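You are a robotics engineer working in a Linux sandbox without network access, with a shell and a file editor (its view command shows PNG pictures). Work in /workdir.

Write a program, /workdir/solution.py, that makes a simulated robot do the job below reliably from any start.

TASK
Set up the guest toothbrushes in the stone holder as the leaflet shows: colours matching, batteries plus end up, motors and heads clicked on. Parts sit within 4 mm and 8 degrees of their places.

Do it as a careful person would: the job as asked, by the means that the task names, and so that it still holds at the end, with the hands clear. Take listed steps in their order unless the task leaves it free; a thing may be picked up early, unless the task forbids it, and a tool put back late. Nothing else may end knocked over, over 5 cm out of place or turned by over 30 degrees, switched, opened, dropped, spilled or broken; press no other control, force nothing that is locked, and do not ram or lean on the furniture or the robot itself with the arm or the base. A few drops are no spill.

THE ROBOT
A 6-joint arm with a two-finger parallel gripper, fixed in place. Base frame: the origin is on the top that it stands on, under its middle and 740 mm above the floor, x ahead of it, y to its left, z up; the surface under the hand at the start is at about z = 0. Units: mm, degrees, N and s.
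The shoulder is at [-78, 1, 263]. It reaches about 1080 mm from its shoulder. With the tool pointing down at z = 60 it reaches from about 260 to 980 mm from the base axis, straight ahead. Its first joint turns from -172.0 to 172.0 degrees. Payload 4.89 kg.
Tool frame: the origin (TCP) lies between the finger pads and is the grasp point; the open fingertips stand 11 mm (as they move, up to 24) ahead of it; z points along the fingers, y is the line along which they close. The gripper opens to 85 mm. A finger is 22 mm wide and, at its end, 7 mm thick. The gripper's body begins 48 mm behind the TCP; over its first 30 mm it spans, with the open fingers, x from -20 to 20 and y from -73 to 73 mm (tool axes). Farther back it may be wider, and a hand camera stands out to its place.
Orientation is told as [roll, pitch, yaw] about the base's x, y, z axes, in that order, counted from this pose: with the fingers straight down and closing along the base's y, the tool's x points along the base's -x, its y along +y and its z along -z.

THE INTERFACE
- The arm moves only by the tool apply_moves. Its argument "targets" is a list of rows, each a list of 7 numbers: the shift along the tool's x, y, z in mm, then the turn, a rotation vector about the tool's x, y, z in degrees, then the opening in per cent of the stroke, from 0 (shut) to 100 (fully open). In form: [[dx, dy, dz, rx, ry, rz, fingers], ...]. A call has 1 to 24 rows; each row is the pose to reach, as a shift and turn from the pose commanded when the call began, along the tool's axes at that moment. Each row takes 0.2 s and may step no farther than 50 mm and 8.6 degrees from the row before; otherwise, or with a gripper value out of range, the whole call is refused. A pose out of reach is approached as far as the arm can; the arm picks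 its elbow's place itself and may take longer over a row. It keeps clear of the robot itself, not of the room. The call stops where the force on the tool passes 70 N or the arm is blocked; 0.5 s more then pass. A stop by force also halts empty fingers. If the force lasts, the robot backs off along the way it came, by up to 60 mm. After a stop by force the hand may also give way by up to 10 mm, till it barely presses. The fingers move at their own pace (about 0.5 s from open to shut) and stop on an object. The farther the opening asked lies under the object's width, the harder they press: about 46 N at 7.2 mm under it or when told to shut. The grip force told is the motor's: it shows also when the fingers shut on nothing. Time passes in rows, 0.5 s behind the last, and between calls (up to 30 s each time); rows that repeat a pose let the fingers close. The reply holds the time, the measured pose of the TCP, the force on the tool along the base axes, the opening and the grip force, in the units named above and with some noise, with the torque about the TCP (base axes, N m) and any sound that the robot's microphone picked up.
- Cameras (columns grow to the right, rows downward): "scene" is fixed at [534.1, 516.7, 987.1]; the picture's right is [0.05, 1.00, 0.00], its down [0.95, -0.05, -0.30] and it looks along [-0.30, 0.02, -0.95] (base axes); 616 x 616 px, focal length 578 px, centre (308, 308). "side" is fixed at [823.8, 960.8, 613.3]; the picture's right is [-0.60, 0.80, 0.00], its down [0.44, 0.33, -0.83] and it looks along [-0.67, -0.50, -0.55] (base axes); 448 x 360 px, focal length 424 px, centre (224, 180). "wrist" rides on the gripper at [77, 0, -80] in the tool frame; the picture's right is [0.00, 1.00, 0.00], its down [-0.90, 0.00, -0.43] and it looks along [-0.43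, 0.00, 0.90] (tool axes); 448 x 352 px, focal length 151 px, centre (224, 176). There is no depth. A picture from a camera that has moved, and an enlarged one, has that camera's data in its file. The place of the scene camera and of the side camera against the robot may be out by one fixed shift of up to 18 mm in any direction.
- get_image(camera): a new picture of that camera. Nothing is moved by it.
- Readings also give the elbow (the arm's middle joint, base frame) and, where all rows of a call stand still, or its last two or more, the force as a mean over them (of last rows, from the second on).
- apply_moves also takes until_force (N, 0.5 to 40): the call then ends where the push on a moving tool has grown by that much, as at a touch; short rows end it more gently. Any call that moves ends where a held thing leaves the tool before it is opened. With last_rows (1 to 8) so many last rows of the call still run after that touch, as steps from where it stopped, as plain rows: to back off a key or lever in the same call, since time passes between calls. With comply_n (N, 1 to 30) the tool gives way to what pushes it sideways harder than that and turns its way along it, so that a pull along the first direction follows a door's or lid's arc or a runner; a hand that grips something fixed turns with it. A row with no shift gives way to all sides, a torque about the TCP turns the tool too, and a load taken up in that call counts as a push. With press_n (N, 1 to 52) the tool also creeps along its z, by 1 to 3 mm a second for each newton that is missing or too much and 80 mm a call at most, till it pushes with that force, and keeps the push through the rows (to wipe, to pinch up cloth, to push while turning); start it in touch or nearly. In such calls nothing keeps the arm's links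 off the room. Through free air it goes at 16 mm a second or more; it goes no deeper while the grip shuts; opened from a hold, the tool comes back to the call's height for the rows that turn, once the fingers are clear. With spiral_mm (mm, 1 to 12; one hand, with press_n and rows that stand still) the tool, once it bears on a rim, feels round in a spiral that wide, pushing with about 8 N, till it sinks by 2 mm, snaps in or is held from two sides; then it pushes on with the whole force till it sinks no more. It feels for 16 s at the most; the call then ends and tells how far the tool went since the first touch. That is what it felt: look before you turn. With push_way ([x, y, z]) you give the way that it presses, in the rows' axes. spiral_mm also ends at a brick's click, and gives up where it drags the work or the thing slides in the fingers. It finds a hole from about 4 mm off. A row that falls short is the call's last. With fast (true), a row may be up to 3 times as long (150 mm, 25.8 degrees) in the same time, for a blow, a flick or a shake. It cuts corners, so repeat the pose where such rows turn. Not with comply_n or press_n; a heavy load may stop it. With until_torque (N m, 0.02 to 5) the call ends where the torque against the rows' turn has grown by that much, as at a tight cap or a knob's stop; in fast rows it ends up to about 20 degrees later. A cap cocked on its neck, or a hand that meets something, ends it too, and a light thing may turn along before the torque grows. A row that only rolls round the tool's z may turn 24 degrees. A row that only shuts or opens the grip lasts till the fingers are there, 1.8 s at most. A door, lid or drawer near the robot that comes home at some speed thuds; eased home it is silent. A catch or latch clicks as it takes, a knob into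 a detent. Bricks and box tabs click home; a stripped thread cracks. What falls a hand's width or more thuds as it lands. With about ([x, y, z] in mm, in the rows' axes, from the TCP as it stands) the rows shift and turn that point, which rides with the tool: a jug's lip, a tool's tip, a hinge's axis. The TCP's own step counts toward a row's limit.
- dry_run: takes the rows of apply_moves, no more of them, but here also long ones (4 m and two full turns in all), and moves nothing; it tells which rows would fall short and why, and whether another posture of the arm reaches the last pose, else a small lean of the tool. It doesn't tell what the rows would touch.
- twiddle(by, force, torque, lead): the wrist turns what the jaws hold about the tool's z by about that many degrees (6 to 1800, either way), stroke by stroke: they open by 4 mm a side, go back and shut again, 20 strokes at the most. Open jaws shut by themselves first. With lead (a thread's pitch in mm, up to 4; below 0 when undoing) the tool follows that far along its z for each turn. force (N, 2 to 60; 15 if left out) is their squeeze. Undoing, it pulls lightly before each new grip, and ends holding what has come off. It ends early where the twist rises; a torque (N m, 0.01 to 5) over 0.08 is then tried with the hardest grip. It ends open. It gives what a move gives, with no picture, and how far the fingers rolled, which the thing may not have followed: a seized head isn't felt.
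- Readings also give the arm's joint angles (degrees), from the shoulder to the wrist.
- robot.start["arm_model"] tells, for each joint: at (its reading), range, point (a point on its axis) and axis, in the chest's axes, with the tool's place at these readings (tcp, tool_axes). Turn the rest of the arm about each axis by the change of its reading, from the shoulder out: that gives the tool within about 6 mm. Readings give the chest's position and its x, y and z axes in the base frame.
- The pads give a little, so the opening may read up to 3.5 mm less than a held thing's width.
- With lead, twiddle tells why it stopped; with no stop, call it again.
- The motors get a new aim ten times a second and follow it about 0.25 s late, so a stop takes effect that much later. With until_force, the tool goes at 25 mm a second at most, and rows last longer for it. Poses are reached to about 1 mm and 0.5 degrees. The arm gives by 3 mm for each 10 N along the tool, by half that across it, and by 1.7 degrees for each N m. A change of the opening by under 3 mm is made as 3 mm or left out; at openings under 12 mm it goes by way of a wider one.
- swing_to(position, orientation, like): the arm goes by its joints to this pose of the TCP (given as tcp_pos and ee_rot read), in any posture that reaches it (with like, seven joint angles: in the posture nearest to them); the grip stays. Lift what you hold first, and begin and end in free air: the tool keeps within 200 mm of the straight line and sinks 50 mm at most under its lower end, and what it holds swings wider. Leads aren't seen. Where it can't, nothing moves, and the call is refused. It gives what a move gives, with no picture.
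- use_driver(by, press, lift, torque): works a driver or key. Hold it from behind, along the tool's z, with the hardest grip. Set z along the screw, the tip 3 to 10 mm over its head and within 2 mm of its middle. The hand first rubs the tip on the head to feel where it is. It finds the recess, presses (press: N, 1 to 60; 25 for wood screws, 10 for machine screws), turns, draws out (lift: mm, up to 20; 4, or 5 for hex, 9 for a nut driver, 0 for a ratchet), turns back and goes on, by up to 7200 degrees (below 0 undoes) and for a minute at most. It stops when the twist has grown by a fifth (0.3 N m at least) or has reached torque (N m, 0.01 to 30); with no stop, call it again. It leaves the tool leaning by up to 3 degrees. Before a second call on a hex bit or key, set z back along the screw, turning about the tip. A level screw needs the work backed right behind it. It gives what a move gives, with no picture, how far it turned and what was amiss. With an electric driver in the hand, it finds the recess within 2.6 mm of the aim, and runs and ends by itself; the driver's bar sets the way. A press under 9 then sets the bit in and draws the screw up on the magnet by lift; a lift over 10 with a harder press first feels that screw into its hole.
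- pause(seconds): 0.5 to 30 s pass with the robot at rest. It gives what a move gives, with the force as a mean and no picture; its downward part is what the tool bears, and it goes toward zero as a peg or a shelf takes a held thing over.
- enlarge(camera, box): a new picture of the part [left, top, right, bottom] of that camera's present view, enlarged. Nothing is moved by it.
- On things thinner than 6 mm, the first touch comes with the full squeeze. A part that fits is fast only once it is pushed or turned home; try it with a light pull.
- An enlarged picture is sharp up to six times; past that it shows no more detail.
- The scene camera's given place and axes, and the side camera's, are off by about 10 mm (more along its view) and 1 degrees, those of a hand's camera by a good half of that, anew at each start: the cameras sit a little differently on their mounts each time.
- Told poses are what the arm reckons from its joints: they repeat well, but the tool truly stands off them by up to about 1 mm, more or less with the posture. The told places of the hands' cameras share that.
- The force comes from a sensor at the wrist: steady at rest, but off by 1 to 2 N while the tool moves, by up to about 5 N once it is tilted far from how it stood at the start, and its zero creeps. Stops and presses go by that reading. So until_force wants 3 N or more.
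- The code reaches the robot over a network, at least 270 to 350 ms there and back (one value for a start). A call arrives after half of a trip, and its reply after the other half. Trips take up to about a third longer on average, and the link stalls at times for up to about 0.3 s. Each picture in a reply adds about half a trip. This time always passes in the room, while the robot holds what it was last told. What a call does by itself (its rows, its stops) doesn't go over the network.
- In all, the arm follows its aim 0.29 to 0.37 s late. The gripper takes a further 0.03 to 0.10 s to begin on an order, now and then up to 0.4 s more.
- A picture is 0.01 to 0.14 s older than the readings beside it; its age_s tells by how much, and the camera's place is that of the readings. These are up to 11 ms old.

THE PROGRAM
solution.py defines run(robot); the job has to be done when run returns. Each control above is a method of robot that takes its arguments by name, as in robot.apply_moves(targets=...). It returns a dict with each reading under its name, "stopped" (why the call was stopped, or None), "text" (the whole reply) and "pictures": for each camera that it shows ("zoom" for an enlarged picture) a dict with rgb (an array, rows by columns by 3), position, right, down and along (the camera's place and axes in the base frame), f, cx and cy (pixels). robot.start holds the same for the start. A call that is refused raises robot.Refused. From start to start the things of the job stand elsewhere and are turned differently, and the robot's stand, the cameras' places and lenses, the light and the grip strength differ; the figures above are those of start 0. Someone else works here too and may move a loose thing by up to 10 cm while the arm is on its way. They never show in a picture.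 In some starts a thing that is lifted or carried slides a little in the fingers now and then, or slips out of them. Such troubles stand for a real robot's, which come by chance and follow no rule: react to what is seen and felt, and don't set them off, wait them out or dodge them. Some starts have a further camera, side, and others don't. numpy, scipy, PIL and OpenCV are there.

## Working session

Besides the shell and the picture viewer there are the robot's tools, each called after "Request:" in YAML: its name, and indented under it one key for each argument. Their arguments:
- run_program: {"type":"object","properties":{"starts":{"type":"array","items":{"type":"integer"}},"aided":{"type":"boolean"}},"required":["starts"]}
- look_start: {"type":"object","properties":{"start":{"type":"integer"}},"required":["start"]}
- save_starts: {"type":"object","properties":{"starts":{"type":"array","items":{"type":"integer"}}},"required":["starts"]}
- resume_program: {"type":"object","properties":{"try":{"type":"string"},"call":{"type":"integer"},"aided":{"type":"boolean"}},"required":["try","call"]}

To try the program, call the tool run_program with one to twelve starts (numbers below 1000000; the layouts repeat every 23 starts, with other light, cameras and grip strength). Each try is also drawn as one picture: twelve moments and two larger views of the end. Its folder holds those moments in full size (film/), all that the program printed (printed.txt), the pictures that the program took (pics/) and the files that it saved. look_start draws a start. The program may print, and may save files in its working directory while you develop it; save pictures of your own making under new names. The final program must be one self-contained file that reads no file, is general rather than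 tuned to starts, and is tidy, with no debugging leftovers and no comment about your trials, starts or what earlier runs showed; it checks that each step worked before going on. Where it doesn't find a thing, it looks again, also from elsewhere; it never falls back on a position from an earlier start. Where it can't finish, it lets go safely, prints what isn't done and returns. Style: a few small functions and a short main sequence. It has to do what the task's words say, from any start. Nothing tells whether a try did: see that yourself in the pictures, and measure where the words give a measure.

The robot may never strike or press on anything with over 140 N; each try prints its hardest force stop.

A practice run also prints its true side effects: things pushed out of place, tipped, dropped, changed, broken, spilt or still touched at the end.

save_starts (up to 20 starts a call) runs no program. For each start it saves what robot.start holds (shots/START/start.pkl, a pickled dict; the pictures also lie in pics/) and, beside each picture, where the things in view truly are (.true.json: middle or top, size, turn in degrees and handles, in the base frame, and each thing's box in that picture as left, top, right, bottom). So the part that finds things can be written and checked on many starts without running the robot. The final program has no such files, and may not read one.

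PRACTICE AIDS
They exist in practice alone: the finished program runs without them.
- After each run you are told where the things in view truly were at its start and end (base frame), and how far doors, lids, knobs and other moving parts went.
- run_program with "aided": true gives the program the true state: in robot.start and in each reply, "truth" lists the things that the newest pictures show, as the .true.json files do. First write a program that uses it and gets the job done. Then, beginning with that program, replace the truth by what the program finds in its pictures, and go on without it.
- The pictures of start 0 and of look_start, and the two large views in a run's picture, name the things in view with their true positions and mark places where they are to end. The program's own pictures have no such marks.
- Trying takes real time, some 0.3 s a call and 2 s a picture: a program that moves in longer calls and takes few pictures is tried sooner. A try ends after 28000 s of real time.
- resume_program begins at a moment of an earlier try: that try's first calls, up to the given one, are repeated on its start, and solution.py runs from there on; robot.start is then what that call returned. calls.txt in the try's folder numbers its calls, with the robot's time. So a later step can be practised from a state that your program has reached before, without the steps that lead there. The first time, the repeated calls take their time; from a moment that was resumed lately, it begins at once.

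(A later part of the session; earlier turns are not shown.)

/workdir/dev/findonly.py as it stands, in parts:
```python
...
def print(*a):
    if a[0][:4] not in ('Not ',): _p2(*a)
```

Request:
run_program:
  starts: [212,213,214,215,216,217,218,219,220,221,222,223]
  aided: false

```text
start 212: the program ran to its end; ended at 1090 s after 704 calls; force stops 0; side effects: none; picture: runs/034_start212/film.png
truly, at the start (base frame, mm): stone holder middle [234.0, 533.0, 19.0], turned 9.0 degrees; brush handle middle [260.0, 169.0, 34.0], turned -136.0 degrees; battery middle [203.0, 680.0, 25.0], turned -138.0 degrees; brush handle middle [213.0, 364.0, 34.0], turned -23.0 degrees; battery middle [53.0, 642.0, 25.0], turned 42.0 degrees; travel toothpaste middle [269.0, 873.0, 49.0], turned -162.0 degrees; rinsing cup middle [42.0, 770.0, 38.0], turned 72.0 degrees; brush motor middle [271.0, 253.0, 14.0], turned -31.0 degrees; brush head middle [143.0, 827.0, 58.0], turned 87.0 degrees; brush motor middle [-14.0, 313.0, 14.0], turned -31.0 degrees; brush head middle [146.0, 872.0, 58.0], turned 87.0 degrees
truly, at the end (base frame, mm): stone holder middle [234.0, 533.0, 19.0], turned 9.0 degrees; brush handle middle [145.0, 520.0, 42.0], turned -127.0 degrees; battery middle [145.0, 520.0, 63.0], turned -134.0 degrees; brush handle middle [203.0, 528.0, 42.0], turned -31.0 degrees; battery middle [203.0, 529.0, 63.0], turned 11.0 degrees; travel toothpaste middle [256.0, 537.0, 71.0], turned 9.0 degrees; rinsing cup middle [314.0, 546.0, 60.0], turned 67.0 degrees; brush motor middle [145.0, 520.0, 111.0], turned 8.0 degrees; brush head middle [145.0, 518.0, 178.0], turned 8.0 degrees; brush motor middle [203.0, 528.0, 111.0], turned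 10.0 degrees; brush head middle [203.0, 526.0, 178.0], turned 8.0 degrees; peg block middle [140.0, 803.0, 16.0], turned 87.0 degrees
The set is complete.

start 213: the program ran to its end; ended at 1130 s after 697 calls; force stops 0; side effects: none; picture: runs/034_start213/film.png
truly, at the start (base frame, mm): stone holder middle [420.0, 302.0, 19.0], turned 147.0 degrees; brush handle middle [339.0, 107.0, 34.0], turned -170.0 degrees; battery middle [660.0, 389.0, 25.0], turned -22.0 degrees; brush handle middle [538.0, 128.0, 34.0], turned 96.0 degrees; battery middle [634.0, 445.0, 25.0], turned 97.0 degrees; travel toothpaste middle [559.0, 193.0, 49.0], turned 137.0 degrees; rinsing cup middle [748.0, 498.0, 38.0], turned 44.0 degrees; brush motor middle [401.0, -103.0, 14.0], turned -119.0 degrees; brush head middle [524.0, 544.0, 58.0], turned 60.0 degrees; brush motor middle [493.0, 37.0, 14.0], turned 7.0 degrees; brush head middle [547.0, 583.0, 58.0], turned 60.0 degrees; peg block middle [510.0, 525.0, 16.0], turned 60.0 degrees
truly, at the end (base frame, mm): stone holder middle [420.0, 302.0, 19.0], turned 147.0 degrees; brush handle middle [495.0, 253.0, 42.0], turned -130.0 degrees; battery middle [447.0, 285.0, 63.0], turned -61.0 degrees; brush handle middle [447.0, 285.0, 42.0], turned 108.0 degrees; battery middle [495.0, 252.0, 63.0], turned 44.0 degrees; travel toothpaste middle [402.0, 314.0, 71.0], turned -34.0 degrees; rinsing cup middle [352.0, 346.0, 60.0], turned 72.0 degrees; brush motor middle [495.0, 253.0, 111.0], turned 147.0 degrees; brush head middle [497.0, 255.0, 178.0], turned 147.0 degrees; brush motor middle [447.0, 285.0, 111.0], turned 146.0 degrees; brush head middle [448.0, 287.0, 178.0], turned 146.0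 degrees; leaflet middle [234.0, 515.0, 133.0], turned 41.0 degrees; peg block middle [510.0, 525.0, 16.0], turned 60.0 degrees
The battery for the orange handle: it slipped out of the fingers.
The set is complete.

start 214: the program ran to its end; ended at 1048 s after 679 calls; force stops 0; side effects: none; picture: runs/034_start214/film.png
truly, at the start (base frame, mm): stone holder middle [275.0, 644.0, 19.0], turned 178.0 degrees; brush handle middle [112.0, 322.0, 34.0], turned 6.0 degrees; battery middle [347.0, 752.0, 25.0], turned -1.0 degrees; brush handle middle [48.0, 436.0, 34.0], turned -46.0 degrees; battery middle [108.0, 478.0, 25.0], turned 7.0 degrees; travel toothpaste middle [84.0, 643.0, 49.0], turned 98.0 degrees; rinsing cup middle [32.0, 753.0, 38.0], turned -75.0 degrees; brush motor middle [388.0, 317.0, 14.0], turned 136.0 degrees; brush head middle [147.0, 836.0, 58.0], turned 81.0 degrees; brush motor middle [230.0, 378.0, 14.0], turned 156.0 degrees; brush head middle [154.0, 882.0, 58.0], turned 81.0 degrees; leaflet middle [-114.0, 576.0, 133.0], turned 97.0 degrees; peg block middle [141.0, 814.0, 16.0], turned 81.0 degrees
truly, at the end (base frame, mm): stone holder middle [275.0, 644.0, 19.0], turned 178.0 degrees; brush handle middle [365.0, 641.0, 42.0], turned 64.0 degrees; battery middle [307.0, 643.0, 63.0], turned -27.0 degrees; brush handle middle [307.0, 644.0, 42.0], turned -91.0 degrees; battery middle [365.0, 642.0, 63.0], turned -39.0 degrees; travel toothpaste middle [253.0, 645.0, 71.0], turned -3.0 degrees; rinsing cup middle [194.0, 647.0, 60.0], turned -106.0 degrees; brush motor middle [365.0, 641.0, 111.0], turned 177.0 degrees; brush head middle [365.0, 644.0, 178.0], turned 177.0 degrees;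 brush motor middle [307.0, 644.0, 111.0], turned 177.0 degrees; brush head middle [307.0, 646.0, 178.0], turned 178.0 degrees; peg block middle [141.0, 814.0, 16.0], turned 81.0 degrees
The set is complete.

start 215: the program ran to its end; ended at 1077 s after 696 calls; force stops 0; side effects: none; picture: runs/034_start215/film.png
truly, at the start (base frame, mm): stone holder middle [318.0, 418.0, 19.0], turned 102.0 degrees; brush handle middle [33.0, 568.0, 34.0], turned 28.0 degrees; battery middle [377.0, 857.0, 25.0], turned 148.0 degrees; brush handle middle [81.0, 318.0, 34.0], turned -67.0 degrees; battery middle [135.0, 904.0, 25.0], turned -94.0 degrees; travel toothpaste middle [122.0, 519.0, 49.0], turned 96.0 degrees; rinsing cup middle [360.0, 658.0, 38.0], turned -5.0 degrees; brush motor middle [166.0, 284.0, 14.0], turned 148.0 degrees; brush head middle [189.0, 799.0, 58.0], turned 102.0 degrees; brush motor middle [192.0, 456.0, 14.0], turned -124.0 degrees; brush head middle [180.0, 844.0, 58.0], turned 102.0 degrees; leaflet middle [-137.0, 549.0, 133.0], turned 91.0 degrees; peg block middle [192.0, 776.0, 16.0], turned 102.0 degrees
truly, at the end (base frame, mm): stone holder middle [318.0, 418.0, 19.0], turned 102.0 degrees; brush handle middle [337.0, 330.0, 42.0], turned -27.0 degrees; battery middle [338.0, 330.0, 63.0], turned 41.0 degrees; brush handle middle [325.0, 387.0, 42.0], turned -67.0 degrees; battery middle [326.0, 387.0, 63.0], turned 154.0 degrees; travel toothpaste middle [314.0, 440.0, 71.0], turned 103.0 degrees; rinsing cup middle [302.0, 497.0, 60.0], turned -26.0 degrees; brush motor middle [337.0, 330.0, 111.0], turned 102.0 degrees; brush head middle [339.0, 331.0, 178.0], turned 102.0 degrees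; brush motor middle [326.0, 387.0, 111.0], turned 104.0 degrees; brush head middle [328.0, 387.0, 178.0], turned 102.0 degrees
The cup: it is no longer where it was.
The set is complete.

start 216: the program ran to its end; ended at 1149 s after 689 calls; force stops 0; side effects: none; picture: runs/034_start216/film.png
truly, at the start (base frame, mm): stone holder middle [136.0, 454.0, 19.0], turned -104.0 degrees; brush handle middle [325.0, 374.0, 34.0], turned 98.0 degrees; battery middle [90.0, 782.0, 25.0], turned -8.0 degrees; brush handle middle [330.0, 503.0, 34.0], turned 88.0 degrees; battery middle [351.0, 663.0, 25.0], turned -74.0 degrees; travel toothpaste middle [166.0, 901.0, 49.0], turned -122.0 degrees; rinsing cup middle [79.0, 713.0, 38.0], turned 160.0 degrees; brush motor middle [218.0, 286.0, 14.0], turned 2.0 degrees; brush head middle [183.0, 789.0, 58.0], turned 87.0 degrees; brush motor middle [363.0, 288.0, 14.0], turned -157.0 degrees; brush head middle [185.0, 835.0, 58.0], turned 87.0 degrees
truly, at the end (base frame, mm): stone holder middle [136.0, 454.0, 19.0], turned -104.0 degrees; brush handle middle [158.0, 542.0, 42.0], turned 114.0 degrees; battery middle [158.0, 542.0, 63.0], turned -54.0 degrees; brush handle middle [143.0, 486.0, 42.0], turned 109.0 degrees; battery middle [143.0, 485.0, 63.0], turned -102.0 degrees; travel toothpaste middle [129.0, 432.0, 71.0], turned -104.0 degrees; rinsing cup middle [116.0, 376.0, 60.0], turned 112.0 degrees; brush motor middle [158.0, 542.0, 111.0], turned -104.0 degrees; brush head middle [156.0, 542.0, 178.0], turned -105.0 degrees; brush motor middle [143.0, 486.0, 111.0], turned -103.0 degrees; brush head middle [141.0, 486.0, 178.0], turned -104.0 degrees; leaflet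 middle [-100.0, 486.0, 133.0], turned 84.0 degrees; peg block middle [179.0, 766.0, 16.0], turned 87.0 degrees
The orange motor: it is no longer where it was.
The set is complete.

start 217: the program ran to its end; ended at 1203 s after 759 calls; force stops 0; side effects: none; picture: runs/034_start217/film.png
truly, at the start (base frame, mm): stone holder middle [182.0, 554.0, 19.0], turned -10.0 degrees; brush handle middle [375.0, 470.0, 34.0], turned -125.0 degrees; battery middle [409.0, 588.0, 25.0], turned -156.0 degrees; brush handle middle [161.0, 358.0, 34.0], turned -156.0 degrees; battery middle [328.0, 888.0, 25.0], turned -154.0 degrees; travel toothpaste middle [165.0, 437.0, 49.0], turned 22.0 degrees; rinsing cup middle [27.0, 710.0, 38.0], turned 45.0 degrees; brush motor middle [312.0, 313.0, 14.0], turned -9.0 degrees; brush head middle [239.0, 832.0, 58.0], turned 76.0 degrees; brush motor middle [262.0, 421.0, 14.0], turned 30.0 degrees; brush head middle [250.0, 877.0, 58.0], turned 76.0 degrees; leaflet middle [-89.0, 427.0, 133.0], turned 94.0 degrees; peg block middle [232.0, 810.0, 16.0], turned 76.0 degrees
truly, at the end (base frame, mm): stone holder middle [182.0, 554.0, 19.0], turned -10.0 degrees; brush handle middle [93.0, 570.0, 42.0], turned -126.0 degrees; battery middle [151.0, 560.0, 63.0], turned -153.0 degrees; brush handle middle [151.0, 559.0, 42.0], turned -161.0 degrees; battery middle [93.0, 570.0, 63.0], turned 148.0 degrees; travel toothpaste middle [204.0, 550.0, 71.0], turned -6.0 degrees; rinsing cup middle [262.0, 540.0, 60.0], turned -5.0 degrees; brush motor middle [93.0, 570.0, 111.0], turned -10.0 degrees; brush head middle [92.0, 568.0, 178.0], turned -10.0 degrees; brush motor middle [151.0, 559.0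, 111.0], turned -10.0 degrees; brush head middle [150.0, 557.0, 178.0], turned -10.0 degrees; leaflet middle [-89.0, 427.0, 133.0], turned 94.0 degrees; peg block middle [232.0, 810.0, 16.0], turned 76.0 degrees
The cup: it slipped out of the fingers.
The cup: it slipped out of the fingers.
The set is complete.

start 218: the program ran to its end; ended at 1182 s after 713 calls; force stops 0; side effects: none; picture: runs/034_start218/film.png
truly, at the start (base frame, mm): stone holder middle [180.0, 370.0, 19.0], turned 180.0 degrees; brush handle middle [261.0, 471.0, 34.0], turned -67.0 degrees; battery middle [4.0, 600.0, 25.0], turned -121.0 degrees; brush handle middle [396.0, 391.0, 34.0], turned 34.0 degrees; battery middle [314.0, 855.0, 25.0], turned 95.0 degrees; travel toothpaste middle [367.0, 779.0, 49.0], turned -141.0 degrees; rinsing cup middle [291.0, 643.0, 38.0], turned 39.0 degrees; brush motor middle [21.0, 524.0, 14.0], turned 30.0 degrees; brush head middle [110.0, 719.0, 58.0], turned 59.0 degrees; brush motor middle [59.0, 472.0, 14.0], turned 55.0 degrees; brush head middle [134.0, 759.0, 58.0], turned 59.0 degrees; leaflet middle [-153.0, 519.0, 133.0], turned 86.0 degrees
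truly, at the end (base frame, mm): stone holder middle [180.0, 370.0, 19.0], turned 180.0 degrees; brush handle middle [270.0, 370.0, 42.0], turned -80.0 degrees; battery middle [270.0, 371.0, 63.0], turned 161.0 degrees; brush handle middle [213.0, 370.0, 42.0], turned 39.0 degrees; battery middle [214.0, 371.0, 63.0], turned -20.0 degrees; travel toothpaste middle [158.0, 370.0, 71.0], turned 178.0 degrees; rinsing cup middle [100.0, 371.0, 60.0], turned -7.0 degrees; brush motor middle [270.0, 370.0, 111.0], turned -178.0 degrees; brush head middle [270.0, 373.0, 178.0], turned 179.0 degrees; brush motor middle [213.0, 370.0, 111.0], turned 178.0 degrees; brush head middle [213.0, 373.0, 178.0], turned 180.0 degrees; leaflet middle [-153.0, 519.0, 133.0], turned 86.0 degrees; peg block middle [97.0, 701.0, 16.0], turned 59.0 degrees
The teal motor: it slipped out of the fingers.
The orange motor: it slipped out of the fingers.
The orange head: it slipped out of the fingers.
The set is complete.

start 219: the program ran to its end; ended at 1166 s after 751 calls; force stops 0; side effects: none; picture: runs/034_start219/film.png
truly, at the start (base frame, mm): stone holder middle [470.0, -136.0, 19.0], turned 40.0 degrees; brush handle middle [236.0, -140.0, 34.0], turned -167.0 degrees; battery middle [438.0, -292.0, 25.0], turned -166.0 degrees; brush handle middle [458.0, 32.0, 34.0], turned 122.0 degrees; battery middle [676.0, -330.0, 25.0], turned -90.0 degrees; travel toothpaste middle [877.0, -410.0, 49.0], turned -63.0 degrees; rinsing cup middle [923.0, -270.0, 38.0], turned 0.0 degrees; brush motor middle [497.0, -255.0, 14.0], turned 144.0 degrees; brush head middle [775.0, -265.0, 58.0], turned -34.0 degrees; brush motor middle [598.0, -214.0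, 14.0], turned 147.0 degrees; brush head middle [813.0, -290.0, 58.0], turned -34.0 degrees; peg block middle [757.0, -250.0, 16.0], turned -34.0 degrees
truly, at the end (base frame, mm): stone holder middle [470.0, -136.0, 19.0], turned 40.0 degrees; brush handle middle [400.0, -194.0, 42.0], turned -136.0 degrees; battery middle [401.0, -194.0, 63.0], turned -169.0 degrees; brush handle middle [446.0, -157.0, 42.0], turned 177.0 degrees; battery middle [446.0, -156.0, 63.0], turned -58.0 degrees; travel toothpaste middle [487.0, -121.0, 71.0], turned -140.0 degrees; rinsing cup middle [532.0, -84.0, 60.0], turned -66.0 degrees; brush motor middle [400.0, -194.0, 111.0], turned 38.0 degrees; brush head middle [402.0, -196.0, 178.0], turned 39.0 degrees; brush motor middle [446.0, -157.0, 111.0], turned 39.0 degrees; brush head middle [447.0, -158.0, 178.0], turned 40.0 degrees; peg block middle [757.0, -250.0, 16.0], turned -34.0 degrees; leaflet middle [799.0, -20.0, 133.0], turned -52.0 degrees
The orange handle: it slipped out of the fingers.
The teal motor: it slipped out of the fingers.
The set is complete.

start 220: the program ran to its end; ended at 1017 s after 658 calls; force stops 0; side effects: none; picture: runs/034_start220/film.png
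truly, at the start (base frame, mm): stone holder middle [496.0, -182.0, 19.0], turned -6.0 degrees; brush handle middle [664.0, -233.0, 34.0], turned 10.0 degrees; battery middle [740.0, -231.0, 25.0], turned 51.0 degrees; brush handle middle [331.0, -281.0, 34.0], turned -126.0 degrees; battery middle [424.0, -246.0, 25.0], turned 24.0 degrees; travel toothpaste middle [514.0, -75.0, 49.0], turned -151.0 degrees; rinsing cup middle [777.0, -380.0, 38.0], turned -73.0 degrees; brush motor middle [374.0, -78.0, 14.0], turned 145.0 degrees; brush head middle [764.0, -130.0, 58.0], turned -13.0 degrees; brush motor middle [413.0, -355.0, 14.0], turned -118.0 degrees; brush head middle [809.0, -140.0, 58.0], turned -13.0 degrees
truly, at the end (base frame, mm): stone holder middle [496.0, -182.0, 19.0], turned -6.0 degrees; brush handle middle [406.0, -174.0, 42.0], turned 11.0 degrees; battery middle [465.0, -180.0, 63.0], turned -6.0 degrees; brush handle middle [465.0, -179.0, 42.0], turned -118.0 degrees; battery middle [406.0, -174.0, 63.0], turned 33.0 degrees; travel toothpaste middle [519.0, -184.0, 71.0], turned 174.0 degrees; rinsing cup middle [576.0, -190.0, 60.0], turned -111.0 degrees; brush motor middle [406.0, -174.0, 111.0], turned -6.0 degrees; brush head middle [406.0, -176.0, 178.0], turned -6.0 degrees; brush motor middle [465.0, -179.0, 111.0], turned -4.0 degrees; brush head middle [465.0, -182.0, 178.0], turned -6.0 degrees; leaflet middle [581.0, 139.0, 133.0], turned -4.0 degrees; peg block middle [743.0, -122.0, 16.0], turned -13.0 degrees
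The set is complete.

start 221: the program ran to its end; ended at 1057 s after 675 calls; force stops 0; side effects: none; picture: runs/034_start221/film.png
truly, at the start (base frame, mm): stone holder middle [144.0, 506.0, 19.0], turned -5.0 degrees; brush handle middle [178.0, 242.0, 34.0], turned -130.0 degrees; battery middle [-2.0, 618.0, 25.0], turned -70.0 degrees; brush handle middle [108.0, 277.0, 34.0], turned -79.0 degrees; battery middle [308.0, 537.0, 25.0], turned 36.0 degrees; travel toothpaste middle [16.0, 707.0, 49.0], turned 110.0 degrees; rinsing cup middle [301.0, 853.0, 38.0], turned -88.0 degrees; brush motor middle [217.0, 74.0, 14.0], turned -87.0 degrees; brush head middle [113.0, 698.0, 58.0], turned 72.0 degrees; brush motor middle [64.0, 375.0, 14.0], turned -129.0 degrees; brush head middle [128.0, 741.0, 58.0], turned 72.0 degrees; peg block middle [104.0, 677.0, 16.0], turned 72.0 degrees; leaflet middle [-142.0, 476.0, 133.0], turned 92.0 degrees
truly, at the end (base frame, mm): stone holder middle [144.0, 506.0, 19.0], turned -5.0 degrees; brush handle middle [55.0, 514.0, 42.0], turned -136.0 degrees; battery middle [113.0, 509.0, 63.0], turned -75.0 degrees; brush handle middle [113.0, 509.0, 42.0], turned -41.0 degrees; battery middle [55.0, 514.0, 63.0], turned 42.0 degrees; travel toothpaste middle [167.0, 503.0, 71.0], turned 174.0 degrees; rinsing cup middle [226.0, 498.0, 60.0], turned -132.0 degrees; brush motor middle [55.0, 514.0, 111.0], turned -7.0 degrees; brush head middle [55.0, 512.0, 178.0], turned -6.0 degrees; brush motor middle [113.0, 509.0, 111.0], turned -6.0 degrees; brush head middle [112.0, 507.0, 178.0], turned -5.0 degrees; peg block middle [104.0, 677.0, 16.0], turned 72.0 degrees; leaflet middle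 [-142.0, 476.0, 133.0], turned 92.0 degrees
The set is complete.

start 222: the program ran to its end; ended at 1080 s after 652 calls; force stops 0; side effects: none; picture: runs/034_start222/film.png
truly, at the start (base frame, mm): stone holder middle [331.0, 637.0, 19.0], turned 151.0 degrees; brush handle middle [205.0, 501.0, 34.0], turned -73.0 degrees; battery middle [145.0, 869.0, 25.0], turned -101.0 degrees; brush handle middle [312.0, 376.0, 34.0], turned -176.0 degrees; battery middle [320.0, 768.0, 25.0], turned 99.0 degrees; travel toothpaste middle [93.0, 548.0, 49.0], turned 68.0 degrees; rinsing cup middle [3.0, 676.0, 38.0], turned 154.0 degrees; brush motor middle [199.0, 351.0, 14.0], turned -51.0 degrees; brush head middle [139.0, 760.0, 58.0], turned 104.0 degrees; brush motor middle [326.0, 214.0, 14.0], turned 89.0 degrees; brush head middle [128.0, 805.0, 58.0], turned 104.0 degrees; leaflet middle [-132.0, 393.0, 133.0], turned 78.0 degrees; peg block middle [143.0, 737.0, 16.0], turned 104.0 degrees
truly, at the end (base frame, mm): stone holder middle [331.0, 637.0, 19.0], turned 151.0 degrees; brush handle middle [410.0, 595.0, 42.0], turned -102.0 degrees; battery middle [410.0, 595.0, 63.0], turned -168.0 degrees; brush handle middle [360.0, 622.0, 42.0], turned -174.0 degrees; battery middle [360.0, 622.0, 63.0], turned 76.0 degrees; travel toothpaste middle [312.0, 649.0, 71.0], turned -29.0 degrees; rinsing cup middle [261.0, 676.0, 60.0], turned 114.0 degrees; brush motor middle [410.0, 595.0, 111.0], turned 152.0 degrees; brush head middle [411.0, 597.0, 178.0], turned 152.0 degrees; brush motor middle [360.0, 622.0, 111.0], turned 150.0 degrees; brush head middle [361.0, 624.0, 178.0], turned 151.0 degrees; peg block middle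 [143.0, 737.0, 16.0], turned 104.0 degrees; leaflet middle [-132.0, 393.0, 133.0], turned 78.0 degrees
The set is complete.

start 223: the program ran to its end; ended at 1254 s after 789 calls; force stops 0; side effects: none; picture: runs/034_start223/film.png
truly, at the start (base frame, mm): stone holder middle [326.0, 644.0, 19.0], turned -136.0 degrees; brush handle middle [370.0, 287.0, 34.0], turned -118.0 degrees; battery middle [149.0, 500.0, 25.0], turned -81.0 degrees; brush handle middle [110.0, 325.0, 34.0], turned 69.0 degrees; battery middle [303.0, 938.0, 25.0], turned 77.0 degrees; travel toothpaste middle [160.0, 667.0, 49.0], turned 105.0 degrees; rinsing cup middle [394.0, 836.0, 38.0], turned 52.0 degrees; brush motor middle [240.0, 384.0, 14.0], turned 73.0 degrees; brush head middle [128.0, 823.0, 58.0], turned 94.0 degrees; brush motor middle [385.0, 487.0, 14.0], turned -27.0 degrees; brush head middle [125.0, 869.0, 58.0], turned 94.0 degrees
truly, at the end (base frame, mm): stone holder middle [326.0, 644.0, 19.0], turned -136.0 degrees; brush handle middle [390.0, 707.0, 42.0], turned -153.0 degrees; battery middle [390.0, 707.0, 63.0], turned -138.0 degrees; brush handle middle [349.0, 667.0, 42.0], turned 61.0 degrees; battery middle [348.0, 667.0, 63.0], turned 19.0 degrees; travel toothpaste middle [310.0, 629.0, 71.0], turned 44.0 degrees; rinsing cup middle [268.0, 587.0, 60.0], turned 112.0 degrees; brush motor middle [390.0, 707.0, 111.0], turned -137.0 degrees; brush head middle [389.0, 709.0, 178.0], turned -137.0 degrees; brush motor middle [349.0, 667.0, 111.0], turned -138.0 degrees; brush head middle [347.0, 668.0, 178.0], turned -135.0 degrees; leaflet middle [-68.0, 623.0, 133.0], turned 115.0 degrees; peg block middle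 [127.0, 800.0, 16.0], turned 94.0 degrees
The orange handle: it slipped out of the fingers.
The teal motor: it slipped out of the fingers.
The orange motor: it is no longer where it was.
The orange head: it slipped out of the fingers.
The set is complete.
```

```bash
cd /workdir && ls runs/034_start223 runs/034_start223/film | head -40; cat > tmp/chk34.py <<'E'
import numpy as np
D={212:((234,533,9),(145,520),(203,528),(256,537,9),(314,546),(145,520,8),(145,518,8),(203,528,10),(203,526,8),(145,520),(203,529)),
213:((420,302,147),(495,253),(447,285),(402,314,-34),(352,346),(495,253,147),(497,255,147),(447,285,146),(448,287,146),(495,252),(447,285)),
214:((275,644,178),(365,641),(307,644),(253,645,-3),(194,647),(365,641,177),(365,644,177),(307,644,177),(307,646,178),(365,642),(307,643)),
215:((318,418,102),(337,330),(325,387),(314,440,103),(302,497),(337,330,102),(339,331,102),(326,387,104),(328,387,102),(338,330),(326,387)),
216:((136,454,-104),(158,542),(143,486),(129,432,-104),(116,376),(158,542,-104),(156,542,-105),(143,486,-103),(141,486,-104),(158,542),(143,485)),
217:((182,554,-10),(93,570),(151,559),(204,550,-6),(262,540),(93,570,-10),(92,568,-10),(151,559,-10),(150,557,-10),(93,570),(151,560)),
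218:((180,370,180),(270,370),(213,370),(158,370,178),(100,371),(270,370,-178),(270,373,179),(213,370,178),(213,373,180),(270,371),(214,371)),
219:((470,-136,40),(400,-194),(446,-157),(487,-121,-140),(532,-84),(400,-194,38),(402,-196,39),(446,-157,39),(447,-158,40),(401,-194),(446,-156)),
220:((496,-182,-6),(406,-174),(465,-179),(519,-184,174),(576,-190),(406,-174,-6),(406,-176,-6),(465,-179,-4),(465,-182,-6),(406,-174),(465,-180)),
221:((144,506,-5),(55,514),(113,509),(167,503,174),(226,498),(55,514,-7),(55,512,-6),(113,509,-6),(112,507,-5),(55,514),(113,509)),
222:((331,637,151),(410,595),(360,622),(312,649,-29),(261,676),(410,595,152),(411,597,152),(360,622,150),(361,624,151),(410,595),(360,622)),
223:((326,644,-136),(390,707),(349,667),(310,629,44),(268,587),(390,707,-137),(389,709,-137),(349,667,-138),(347,668,-135),(390,707),(348,667))}
S=[(-90,0),(-32,0),(22,0),(81,0),(-90,0),(-90,-2.4),(-32,0),(-32,-2.4),(-90,0),(-32,0)]
for k,(h,*ps) in D.items():
    a=np.radians(h[2]); R=np.array([[np.cos(a),-np.sin(a)],[np.sin(a),np.cos(a)]])
    e=[np.linalg.norm(np.array(p[:2])-h[:2]-R@s) for p,s in zip(ps,S)]
    y=[abs((p[2]-h[2]+m/2)%m-m/2) for p,m in zip(ps,[0,0,180,0,360,360,360,360]) if m]
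    print(k,'max mm %.1f  max deg %.0f'%(max(e),max(y)))
E
python tmp/chk34.py; python -c "
from PIL import Image; print(Image.open('runs/034_start223/film.png').size)"
```

```text
runs/034_start223:
calls.txt
film
film.png
pics
printed.txt
solution.py

runs/034_start223/film:
00_0s.png
01_43s.png
02_91s.png
03_130s.png
04_212s.png
05_293s.png
06_452s.png
07_625s.png
08_770s.png
09_900s.png
10_1111s.png
11_1254s.png
212 max mm 1.5  max deg 1
213 max mm 1.1  max deg 1
214 max mm 1.1  max deg 1
215 max mm 1.4  max deg 2
216 max mm 1.8  max deg 1
217 max mm 1.2  max deg 4
218 max mm 2.2  max deg 2
219 max mm 1.1  max deg 2
220 max mm 1.6  max deg 2
221 max mm 1.6  max deg 2
222 max mm 1.7  max deg 1
223 max mm 1.3  max deg 2
(1280, 1000)
```

View /workdir/runs/034_start223/film.png

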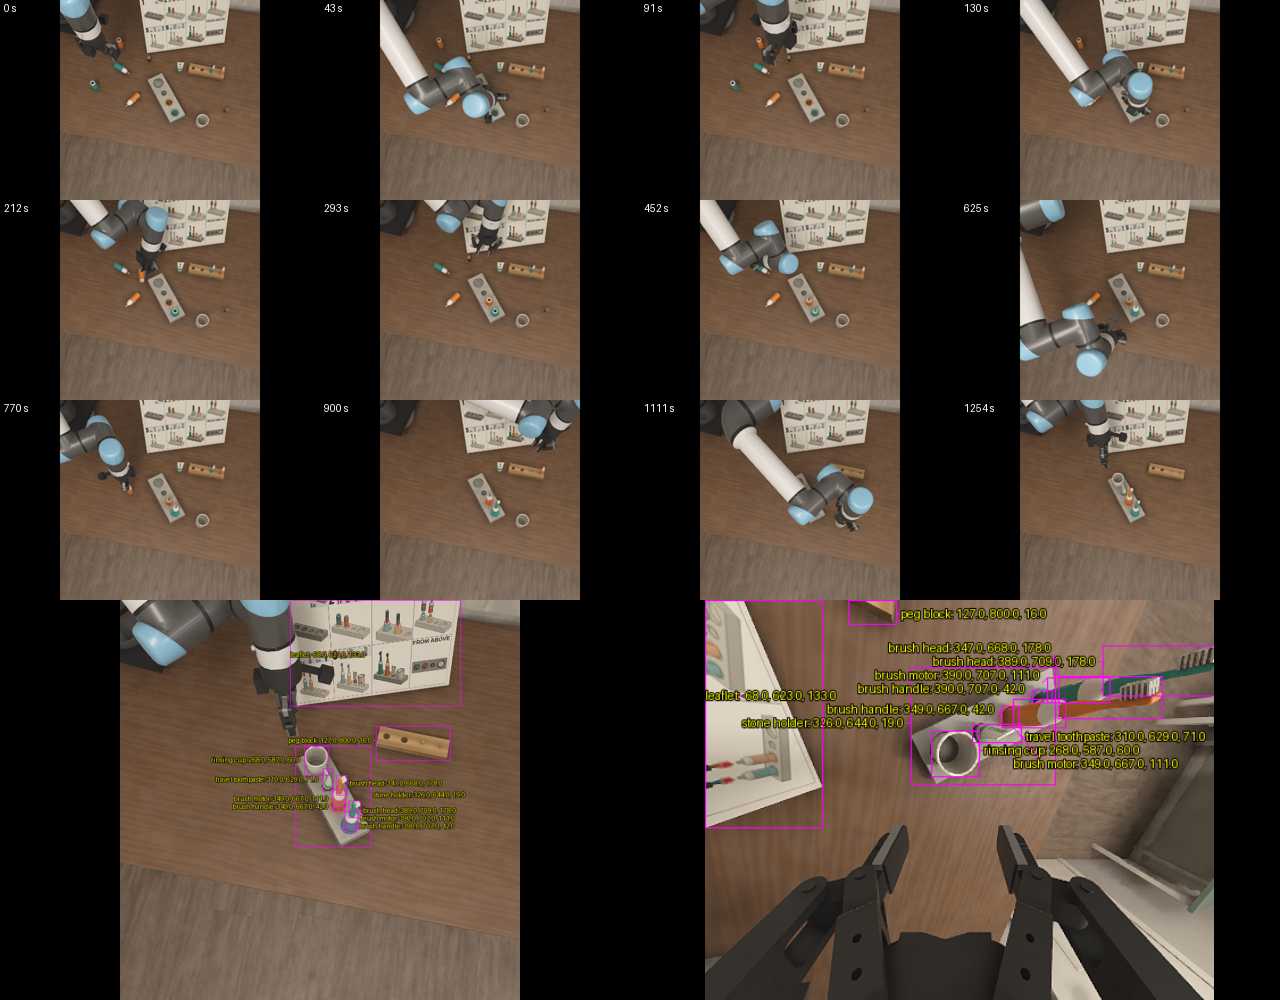

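Request:
run_program:
  starts: [224,225,226,227,228,229,230,231,232,233,234]
  aided: false

```text
start 224: the program ran to its end; ended at 1004 s after 651 calls; force stops 0; side effects: none; picture: runs/035_start224/film.png
truly, at the start (base frame, mm): stone holder middle [121.0, 541.0, 19.0], turned -142.0 degrees; brush handle middle [-98.0, 334.0, 34.0], turned -129.0 degrees; battery middle [259.0, 540.0, 25.0], turned 87.0 degrees; brush handle middle [192.0, 422.0, 34.0], turned -61.0 degrees; battery middle [194.0, 684.0, 25.0], turned 140.0 degrees; travel toothpaste middle [461.0, 624.0, 49.0], turned 63.0 degrees; rinsing cup middle [173.0, 754.0, 38.0], turned -110.0 degrees; brush motor middle [-73.0, 541.0, 14.0], turned -83.0 degrees; brush head middle [338.0, 735.0, 58.0], turned 23.0 degrees; brush motor middle [-102.0, 451.0, 14.0], turned 71.0 degrees; brush head middle [380.0, 753.0, 58.0], turned 23.0 degrees
truly, at the end (base frame, mm): stone holder middle [121.0, 541.0, 19.0], turned -142.0 degrees; brush handle middle [192.0, 597.0, 42.0], turned 166.0 degrees; battery middle [147.0, 561.0, 63.0], turned 93.0 degrees; brush handle middle [147.0, 562.0, 42.0], turned -70.0 degrees; battery middle [192.0, 596.0, 63.0], turned 135.0 degrees; travel toothpaste middle [103.0, 528.0, 71.0], turned 37.0 degrees; rinsing cup middle [58.0, 492.0, 60.0], turned -141.0 degrees; brush motor middle [192.0, 597.0, 111.0], turned -142.0 degrees; brush head middle [191.0, 599.0, 178.0], turned -143.0 degrees; brush motor middle [147.0, 562.0, 111.0], turned -144.0 degrees; brush head middle [145.0, 563.0, 178.0], turned -143.0 degrees; leaflet middle [-103.0, 763.0, 133.0], turned 43.0 degrees; peg block middle [316.0, 728.0, 16.0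], turned 23.0 degrees
The set is complete.

start 225: the program ran to its end; ended at 1077 s after 682 calls; force stops 0; side effects: none; picture: runs/035_start225/film.png
truly, at the start (base frame, mm): stone holder middle [402.0, 458.0, 19.0], turned -121.0 degrees; brush handle middle [274.0, 267.0, 34.0], turned -115.0 degrees; battery middle [362.0, 804.0, 25.0], turned -150.0 degrees; brush handle middle [478.0, 151.0, 34.0], turned 138.0 degrees; battery middle [480.0, 724.0, 25.0], turned 57.0 degrees; travel toothpaste middle [323.0, 697.0, 49.0], turned -102.0 degrees; rinsing cup middle [52.0, 819.0, 38.0], turned 21.0 degrees; brush motor middle [368.0, 191.0, 14.0], turned -27.0 degrees; brush head middle [209.0, 680.0, 58.0], turned 98.0 degrees; brush motor middle [166.0, 382.0, 14.0], turned -68.0 degrees; brush head middle [203.0, 725.0, 58.0], turned 98.0 degrees; peg block middle [210.0, 657.0, 16.0], turned 98.0 degrees; leaflet middle [-32.0, 435.0, 133.0], turned 85.0 degrees
truly, at the end (base frame, mm): stone holder middle [402.0, 458.0, 19.0], turned -121.0 degrees; brush handle middle [449.0, 535.0, 42.0], turned -146.0 degrees; battery middle [449.0, 535.0, 63.0], turned 148.0 degrees; brush handle middle [419.0, 485.0, 42.0], turned 151.0 degrees; battery middle [420.0, 485.0, 63.0], turned 12.0 degrees; travel toothpaste middle [390.0, 438.0, 71.0], turned -123.0 degrees; rinsing cup middle [360.0, 388.0, 60.0], turned -22.0 degrees; brush motor middle [449.0, 535.0, 111.0], turned -121.0 degrees; brush head middle [447.0, 536.0, 178.0], turned -121.0 degrees; brush motor middle [419.0, 485.0, 111.0], turned -123.0 degrees; brush head middle [417.0, 486.0, 178.0], turned -120.0 degrees; peg block middle [210.0, 657.0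, 16.0], turned 98.0 degrees
The set is complete.

start 226: the program ran to its end; ended at 1124 s after 710 calls; force stops 0; side effects: none; picture: runs/035_start226/film.png
truly, at the start (base frame, mm): stone holder middle [179.0, 460.0, 19.0], turned 82.0 degrees; brush handle middle [65.0, 573.0, 34.0], turned -4.0 degrees; battery middle [310.0, 819.0, 25.0], turned 70.0 degrees; brush handle middle [299.0, 527.0, 34.0], turned -3.0 degrees; battery middle [197.0, 621.0, 25.0], turned -48.0 degrees; travel toothpaste middle [5.0, 526.0, 49.0], turned -67.0 degrees; rinsing cup middle [86.0, 887.0, 38.0], turned -124.0 degrees; brush motor middle [77.0, 383.0, 14.0], turned -99.0 degrees; brush head middle [76.0, 735.0, 58.0], turned 93.0 degrees; brush motor middle [11.0, 383.0, 14.0], turned -80.0 degrees; brush head middle [74.0, 781.0, 58.0], turned 93.0 degrees; leaflet middle [-168.0, 343.0, 133.0], turned 100.0 degrees; peg block middle [75.0, 712.0, 16.0], turned 93.0 degrees
truly, at the end (base frame, mm): stone holder middle [179.0, 460.0, 19.0], turned 82.0 degrees; brush handle middle [167.0, 371.0, 42.0], turned -5.0 degrees; battery middle [175.0, 428.0, 63.0], turned -16.0 degrees; brush handle middle [175.0, 428.0, 42.0], turned 21.0 degrees; battery middle [167.0, 371.0, 63.0], turned -85.0 degrees; travel toothpaste middle [183.0, 482.0, 71.0], turned -98.0 degrees; rinsing cup middle [190.0, 539.0, 60.0], turned -167.0 degrees; brush motor middle [167.0, 371.0, 111.0], turned 81.0 degrees; brush head middle [169.0, 371.0, 178.0], turned 82.0 degrees; brush motor middle [175.0, 428.0, 111.0], turned 83.0 degrees; brush head middle [178.0, 428.0, 178.0], turned 82.0 degrees; peg block middle [75.0, 711.0, 16.0], turned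 93.0 degrees
The set is complete.

start 227: the program ran to its end; ended at 1000 s after 664 calls; force stops 0; side effects: none; picture: runs/035_start227/film.png
truly, at the start (base frame, mm): stone holder middle [415.0, 335.0, 19.0], turned -4.0 degrees; brush handle middle [284.0, 197.0, 34.0], turned -34.0 degrees; battery middle [611.0, 266.0, 25.0], turned 21.0 degrees; brush handle middle [188.0, 242.0, 34.0], turned -115.0 degrees; battery middle [580.0, 249.0, 25.0], turned -44.0 degrees; travel toothpaste middle [647.0, 645.0, 49.0], turned 170.0 degrees; rinsing cup middle [754.0, 418.0, 38.0], turned 53.0 degrees; brush motor middle [379.0, 110.0, 14.0], turned 47.0 degrees; brush head middle [548.0, 571.0, 58.0], turned 75.0 degrees; brush motor middle [451.0, 11.0, 14.0], turned -129.0 degrees; brush head middle [559.0, 615.0, 58.0], turned 75.0 degrees; leaflet middle [279.0, 596.0, 133.0], turned 41.0 degrees
truly, at the end (base frame, mm): stone holder middle [415.0, 335.0, 19.0], turned -4.0 degrees; brush handle middle [325.0, 342.0, 42.0], turned -9.0 degrees; battery middle [326.0, 342.0, 63.0], turned 15.0 degrees; brush handle middle [383.0, 337.0, 42.0], turned -91.0 degrees; battery middle [383.0, 338.0, 63.0], turned -33.0 degrees; travel toothpaste middle [436.0, 333.0, 71.0], turned -4.0 degrees; rinsing cup middle [495.0, 328.0, 60.0], turned 77.0 degrees; brush motor middle [325.0, 342.0, 111.0], turned -6.0 degrees; brush head middle [325.0, 340.0, 178.0], turned -5.0 degrees; brush motor middle [383.0, 337.0, 111.0], turned -3.0 degrees; brush head middle [383.0, 335.0, 178.0], turned -4.0 degrees; leaflet middle [279.0, 596.0, 133.0], turned 41.0 degrees; peg block middle [540.0, 549.0, 16.0], turned 75.0 degrees
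The set is complete.

start 228: the program ran to its end; ended at 1080 s after 689 calls; force stops 0; side effects: none; picture: runs/035_start228/film.png
truly, at the start (base frame, mm): stone holder middle [263.0, 453.0, 19.0], turned -99.0 degrees; brush handle middle [401.0, 308.0, 34.0], turned -154.0 degrees; battery middle [387.0, 712.0, 25.0], turned -59.0 degrees; brush handle middle [219.0, 177.0, 34.0], turned -90.0 degrees; battery middle [384.0, 399.0, 25.0], turned 166.0 degrees; travel toothpaste middle [434.0, 712.0, 49.0], turned -131.0 degrees; rinsing cup middle [174.0, 666.0, 38.0], turned -5.0 degrees; brush motor middle [370.0, 231.0, 14.0], turned 175.0 degrees; brush head middle [260.0, 720.0, 58.0], turned 89.0 degrees; brush motor middle [188.0, 287.0, 14.0], turned 155.0 degrees; brush head middle [260.0, 766.0, 58.0], turned 89.0 degrees
truly, at the end (base frame, mm): stone holder middle [263.0, 453.0, 19.0], turned -99.0 degrees; brush handle middle [278.0, 542.0, 42.0], turned -149.0 degrees; battery middle [277.0, 542.0, 63.0], turned -89.0 degrees; brush handle middle [268.0, 485.0, 42.0], turned -10.0 degrees; battery middle [268.0, 485.0, 63.0], turned 174.0 degrees; travel toothpaste middle [260.0, 430.0, 71.0], turned -100.0 degrees; rinsing cup middle [251.0, 373.0, 60.0], turned 14.0 degrees; brush motor middle [278.0, 542.0, 111.0], turned -99.0 degrees; brush head middle [275.0, 542.0, 178.0], turned -99.0 degrees; brush motor middle [268.0, 485.0, 111.0], turned -100.0 degrees; brush head middle [266.0, 485.0, 178.0], turned -99.0 degrees; peg block middle [257.0, 697.0, 16.0], turned 89.0 degrees; leaflet middle [-66.0, 373.0, 133.0], turned 85.0 degrees
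The orange motor: it is no longer where it was.
The set is complete.

start 229: the program ran to its end; ended at 1072 s after 673 calls; force stops 0; side effects: none; picture: runs/035_start229/film.png
truly, at the start (base frame, mm): stone holder middle [196.0, 387.0, 19.0], turned -112.0 degrees; brush handle middle [81.0, 531.0, 34.0], turned -55.0 degrees; battery middle [208.0, 636.0, 25.0], turned 131.0 degrees; brush handle middle [336.0, 385.0, 34.0], turned 83.0 degrees; battery middle [329.0, 605.0, 25.0], turned 86.0 degrees; travel toothpaste middle [26.0, 748.0, 49.0], turned -90.0 degrees; rinsing cup middle [106.0, 845.0, 38.0], turned 174.0 degrees; brush motor middle [166.0, 185.0, 14.0], turned 67.0 degrees; brush head middle [95.0, 702.0, 58.0], turned 97.0 degrees; brush motor middle [344.0, 242.0, 14.0], turned -18.0 degrees; brush head middle [90.0, 747.0, 58.0], turned 97.0 degrees
truly, at the end (base frame, mm): stone holder middle [196.0, 387.0, 19.0], turned -112.0 degrees; brush handle middle [229.0, 471.0, 42.0], turned -77.0 degrees; battery middle [229.0, 470.0, 63.0], turned 95.0 degrees; brush handle middle [208.0, 416.0, 42.0], turned 92.0 degrees; battery middle [209.0, 417.0, 63.0], turned 63.0 degrees; travel toothpaste middle [188.0, 367.0, 71.0], turned -112.0 degrees; rinsing cup middle [166.0, 312.0, 60.0], turned 60.0 degrees; brush motor middle [229.0, 471.0, 111.0], turned -110.0 degrees; brush head middle [227.0, 472.0, 178.0], turned -113.0 degrees; brush motor middle [208.0, 416.0, 111.0], turned -111.0 degrees; brush head middle [206.0, 417.0, 178.0], turned -113.0 degrees; leaflet middle [-106.0, 521.0, 133.0], turned 90.0 degrees; peg block middle [96.0, 678.0, 16.0], turned 97.0 degrees
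The cup: it is no longer where it was.
The set is complete.

start 230: the program ran to its end; ended at 1142 s after 730 calls; force stops 0; side effects: none; picture: runs/035_start230/film.png
truly, at the start (base frame, mm): stone holder middle [216.0, 516.0, 19.0], turned 83.0 degrees; brush handle middle [162.0, 319.0, 34.0], turned -5.0 degrees; battery middle [75.0, 515.0, 25.0], turned 2.0 degrees; brush handle middle [84.0, 162.0, 34.0], turned -30.0 degrees; battery middle [249.0, 854.0, 25.0], turned 68.0 degrees; travel toothpaste middle [76.0, 830.0, 49.0], turned 73.0 degrees; rinsing cup middle [365.0, 505.0, 38.0], turned -90.0 degrees; brush motor middle [94.0, 591.0, 14.0], turned 92.0 degrees; brush head middle [154.0, 818.0, 58.0], turned 82.0 degrees; brush motor middle [115.0, 339.0, 14.0], turned -91.0 degrees; brush head middle [161.0, 864.0, 58.0], turned 82.0 degrees; leaflet middle [-73.0, 513.0, 133.0], turned 84.0 degrees
truly, at the end (base frame, mm): stone holder middle [216.0, 516.0, 19.0], turned 83.0 degrees; brush handle middle [206.0, 428.0, 42.0], turned 2.0 degrees; battery middle [206.0, 427.0, 63.0], turned -39.0 degrees; brush handle middle [213.0, 485.0, 42.0], turned 7.0 degrees; battery middle [214.0, 485.0, 63.0], turned -13.0 degrees; travel toothpaste middle [219.0, 538.0, 71.0], turned -96.0 degrees; rinsing cup middle [226.0, 597.0, 60.0], turned -89.0 degrees; brush motor middle [206.0, 428.0, 111.0], turned 83.0 degrees; brush head middle [208.0, 427.0, 178.0], turned 83.0 degrees; brush motor middle [213.0, 485.0, 111.0], turned 82.0 degrees; brush head middle [215.0, 484.0, 178.0], turned 83.0 degrees; leaflet middle [-73.0, 513.0, 133.0], turned 84.0 degrees; peg block middle [149.0, 796.0, 16.0], turned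 82.0 degrees
The cup: it is no longer where it was.
The set is complete.

start 231: the program ran to its end; ended at 1065 s after 690 calls; force stops 0; side effects: none; picture: runs/035_start231/film.png
truly, at the start (base frame, mm): stone holder middle [391.0, 374.0, 19.0], turned -179.0 degrees; brush handle middle [144.0, 616.0, 34.0], turned 15.0 degrees; battery middle [368.0, 744.0, 25.0], turned -101.0 degrees; brush handle middle [303.0, 536.0, 34.0], turned -96.0 degrees; battery middle [101.0, 618.0, 25.0], turned -40.0 degrees; travel toothpaste middle [133.0, 757.0, 49.0], turned -68.0 degrees; rinsing cup middle [229.0, 475.0, 38.0], turned -22.0 degrees; brush motor middle [457.0, 252.0, 14.0], turned -126.0 degrees; brush head middle [252.0, 785.0, 58.0], turned 118.0 degrees; brush motor middle [206.0, 372.0, 14.0], turned -132.0 degrees; brush head middle [231.0, 825.0, 58.0], turned 118.0 degrees; leaflet middle [-57.0, 580.0, 133.0], turned 92.0 degrees
truly, at the end (base frame, mm): stone holder middle [391.0, 374.0, 19.0], turned -179.0 degrees; brush handle middle [481.0, 375.0, 42.0], turned -53.0 degrees; battery middle [481.0, 375.0, 63.0], turned -171.0 degrees; brush handle middle [423.0, 375.0, 42.0], turned -124.0 degrees; battery middle [423.0, 375.0, 63.0], turned -121.0 degrees; travel toothpaste middle [368.0, 374.0, 71.0], turned -178.0 degrees; rinsing cup middle [310.0, 373.0, 60.0], turned -22.0 degrees; brush motor middle [481.0, 375.0, 111.0], turned 179.0 degrees; brush head middle [481.0, 378.0, 178.0], turned -179.0 degrees; brush motor middle [423.0, 375.0, 111.0], turned -180.0 degrees; brush head middle [423.0, 377.0, 178.0], turned -178.0 degrees
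The set is complete.

start 232: the program ran to its end; ended at 1160 s after 694 calls; force stops 0; side effects: none; picture: runs/035_start232/film.png
truly, at the start (base frame, mm): stone holder middle [359.0, 417.0, 19.0], turned 35.0 degrees; brush handle middle [99.0, 610.0, 34.0], turned 137.0 degrees; battery middle [199.0, 628.0, 25.0], turned -132.0 degrees; brush handle middle [335.0, 157.0, 34.0], turned -47.0 degrees; battery middle [254.0, 576.0, 25.0], turned 100.0 degrees; travel toothpaste middle [332.0, 716.0, 49.0], turned 69.0 degrees; rinsing cup middle [170.0, 466.0, 38.0], turned -62.0 degrees; brush motor middle [175.0, 356.0, 14.0], turned -128.0 degrees; brush head middle [151.0, 801.0, 58.0], turned 82.0 degrees; brush motor middle [229.0, 247.0, 14.0], turned 26.0 degrees; brush head middle [157.0, 846.0, 58.0], turned 82.0 degrees; leaflet middle [-59.0, 587.0, 133.0], turned 93.0 degrees
truly, at the end (base frame, mm): stone holder middle [359.0, 417.0, 19.0], turned 35.0 degrees; brush handle middle [285.0, 365.0, 42.0], turned 94.0 degrees; battery middle [285.0, 365.0, 63.0], turned -154.0 degrees; brush handle middle [333.0, 399.0, 42.0], turned -44.0 degrees; battery middle [334.0, 399.0, 63.0], turned 80.0 degrees; travel toothpaste middle [376.0, 429.0, 71.0], turned 35.0 degrees; rinsing cup middle [425.0, 463.0, 60.0], turned -93.0 degrees; brush motor middle [285.0, 365.0, 111.0], turned 34.0 degrees; brush head middle [287.0, 363.0, 178.0], turned 35.0 degrees; brush motor middle [333.0, 399.0, 111.0], turned 36.0 degrees; brush head middle [335.0, 397.0, 178.0], turned 36.0 degrees; peg block middle [145.0, 778.0, 16.0], turned 82.0 degrees; leaflet middle [-59.0, 587.0, 133.0], turned 93.0 degrees
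The orange motor: it slipped out of the fingers.
The set is complete.

start 233: the program ran to its end; ended at 1139 s after 685 calls; force stops 0; side effects: none; picture: runs/035_start233/film.png
truly, at the start (base frame, mm): stone holder middle [253.0, 516.0, 19.0], turned 10.0 degrees; brush handle middle [266.0, 218.0, 34.0], turned 5.0 degrees; battery middle [177.0, 619.0, 25.0], turned 69.0 degrees; brush handle middle [236.0, 335.0, 34.0], turned 131.0 degrees; battery middle [227.0, 678.0, 25.0], turned 148.0 degrees; travel toothpaste middle [56.0, 706.0, 49.0], turned -141.0 degrees; rinsing cup middle [-9.0, 824.0, 38.0], turned -65.0 degrees; brush motor middle [151.0, 371.0, 14.0], turned -39.0 degrees; brush head middle [270.0, 816.0, 58.0], turned 85.0 degrees; brush motor middle [436.0, 364.0, 14.0], turned -121.0 degrees; brush head middle [274.0, 862.0, 58.0], turned 85.0 degrees; leaflet middle [-106.0, 404.0, 133.0], turned 92.0 degrees
truly, at the end (base frame, mm): stone holder middle [253.0, 516.0, 19.0], turned 10.0 degrees; brush handle middle [165.0, 500.0, 42.0], turned 62.0 degrees; battery middle [166.0, 500.0, 63.0], turned 47.0 degrees; brush handle middle [222.0, 511.0, 42.0], turned -148.0 degrees; battery middle [222.0, 511.0, 63.0], turned 125.0 degrees; travel toothpaste middle [276.0, 520.0, 71.0], turned -170.0 degrees; rinsing cup middle [333.0, 530.0, 60.0], turned -141.0 degrees; brush motor middle [165.0, 500.0, 111.0], turned 10.0 degrees; brush head middle [165.0, 498.0, 178.0], turned 11.0 degrees; brush motor middle [222.0, 511.0, 111.0], turned 11.0 degrees; brush head middle [223.0, 509.0, 178.0], turned 10.0 degrees; peg block middle [266.0, 793.0, 16.0], turned 85.0 degrees
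The orange handle: it slipped out of the fingers.
The set is complete.

start 234: the program ran to its end; ended at 1013 s after 639 calls; force stops 0; side effects: none; picture: runs/035_start234/film.png
truly, at the start (base frame, mm): stone holder middle [222.0, 480.0, 19.0], turned -92.0 degrees; brush handle middle [335.0, 457.0, 34.0], turned 72.0 degrees; battery middle [133.0, 859.0, 25.0], turned 4.0 degrees; brush handle middle [104.0, 357.0, 34.0], turned 71.0 degrees; battery middle [106.0, 597.0, 25.0], turned 177.0 degrees; travel toothpaste middle [362.0, 755.0, 49.0], turned -112.0 degrees; rinsing cup middle [356.0, 590.0, 38.0], turned 72.0 degrees; brush motor middle [83.0, 500.0, 14.0], turned -65.0 degrees; brush head middle [248.0, 728.0, 58.0], turned 86.0 degrees; brush motor middle [114.0, 237.0, 14.0], turned 7.0 degrees; brush head middle [251.0, 774.0, 58.0], turned 86.0 degrees
truly, at the end (base frame, mm): stone holder middle [222.0, 480.0, 19.0], turned -92.0 degrees; brush handle middle [226.0, 570.0, 42.0], turned 83.0 degrees; battery middle [224.0, 511.0, 63.0], turned -77.0 degrees; brush handle middle [223.0, 512.0, 42.0], turned 49.0 degrees; battery middle [226.0, 570.0, 63.0], turned 165.0 degrees; travel toothpaste middle [221.0, 458.0, 71.0], turned -92.0 degrees; rinsing cup middle [219.0, 399.0, 60.0], turned 40.0 degrees; brush motor middle [226.0, 570.0, 111.0], turned -92.0 degrees; brush head middle [224.0, 570.0, 178.0], turned -93.0 degrees; brush motor middle [223.0, 512.0, 111.0], turned -92.0 degrees; brush head middle [221.0, 512.0, 178.0], turned -93.0 degrees; leaflet middle [-110.0, 446.0, 133.0], turned 82.0 degrees; peg block middle [244.0, 705.0, 16.0], turned 86.0 degrees
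The set is complete.
```

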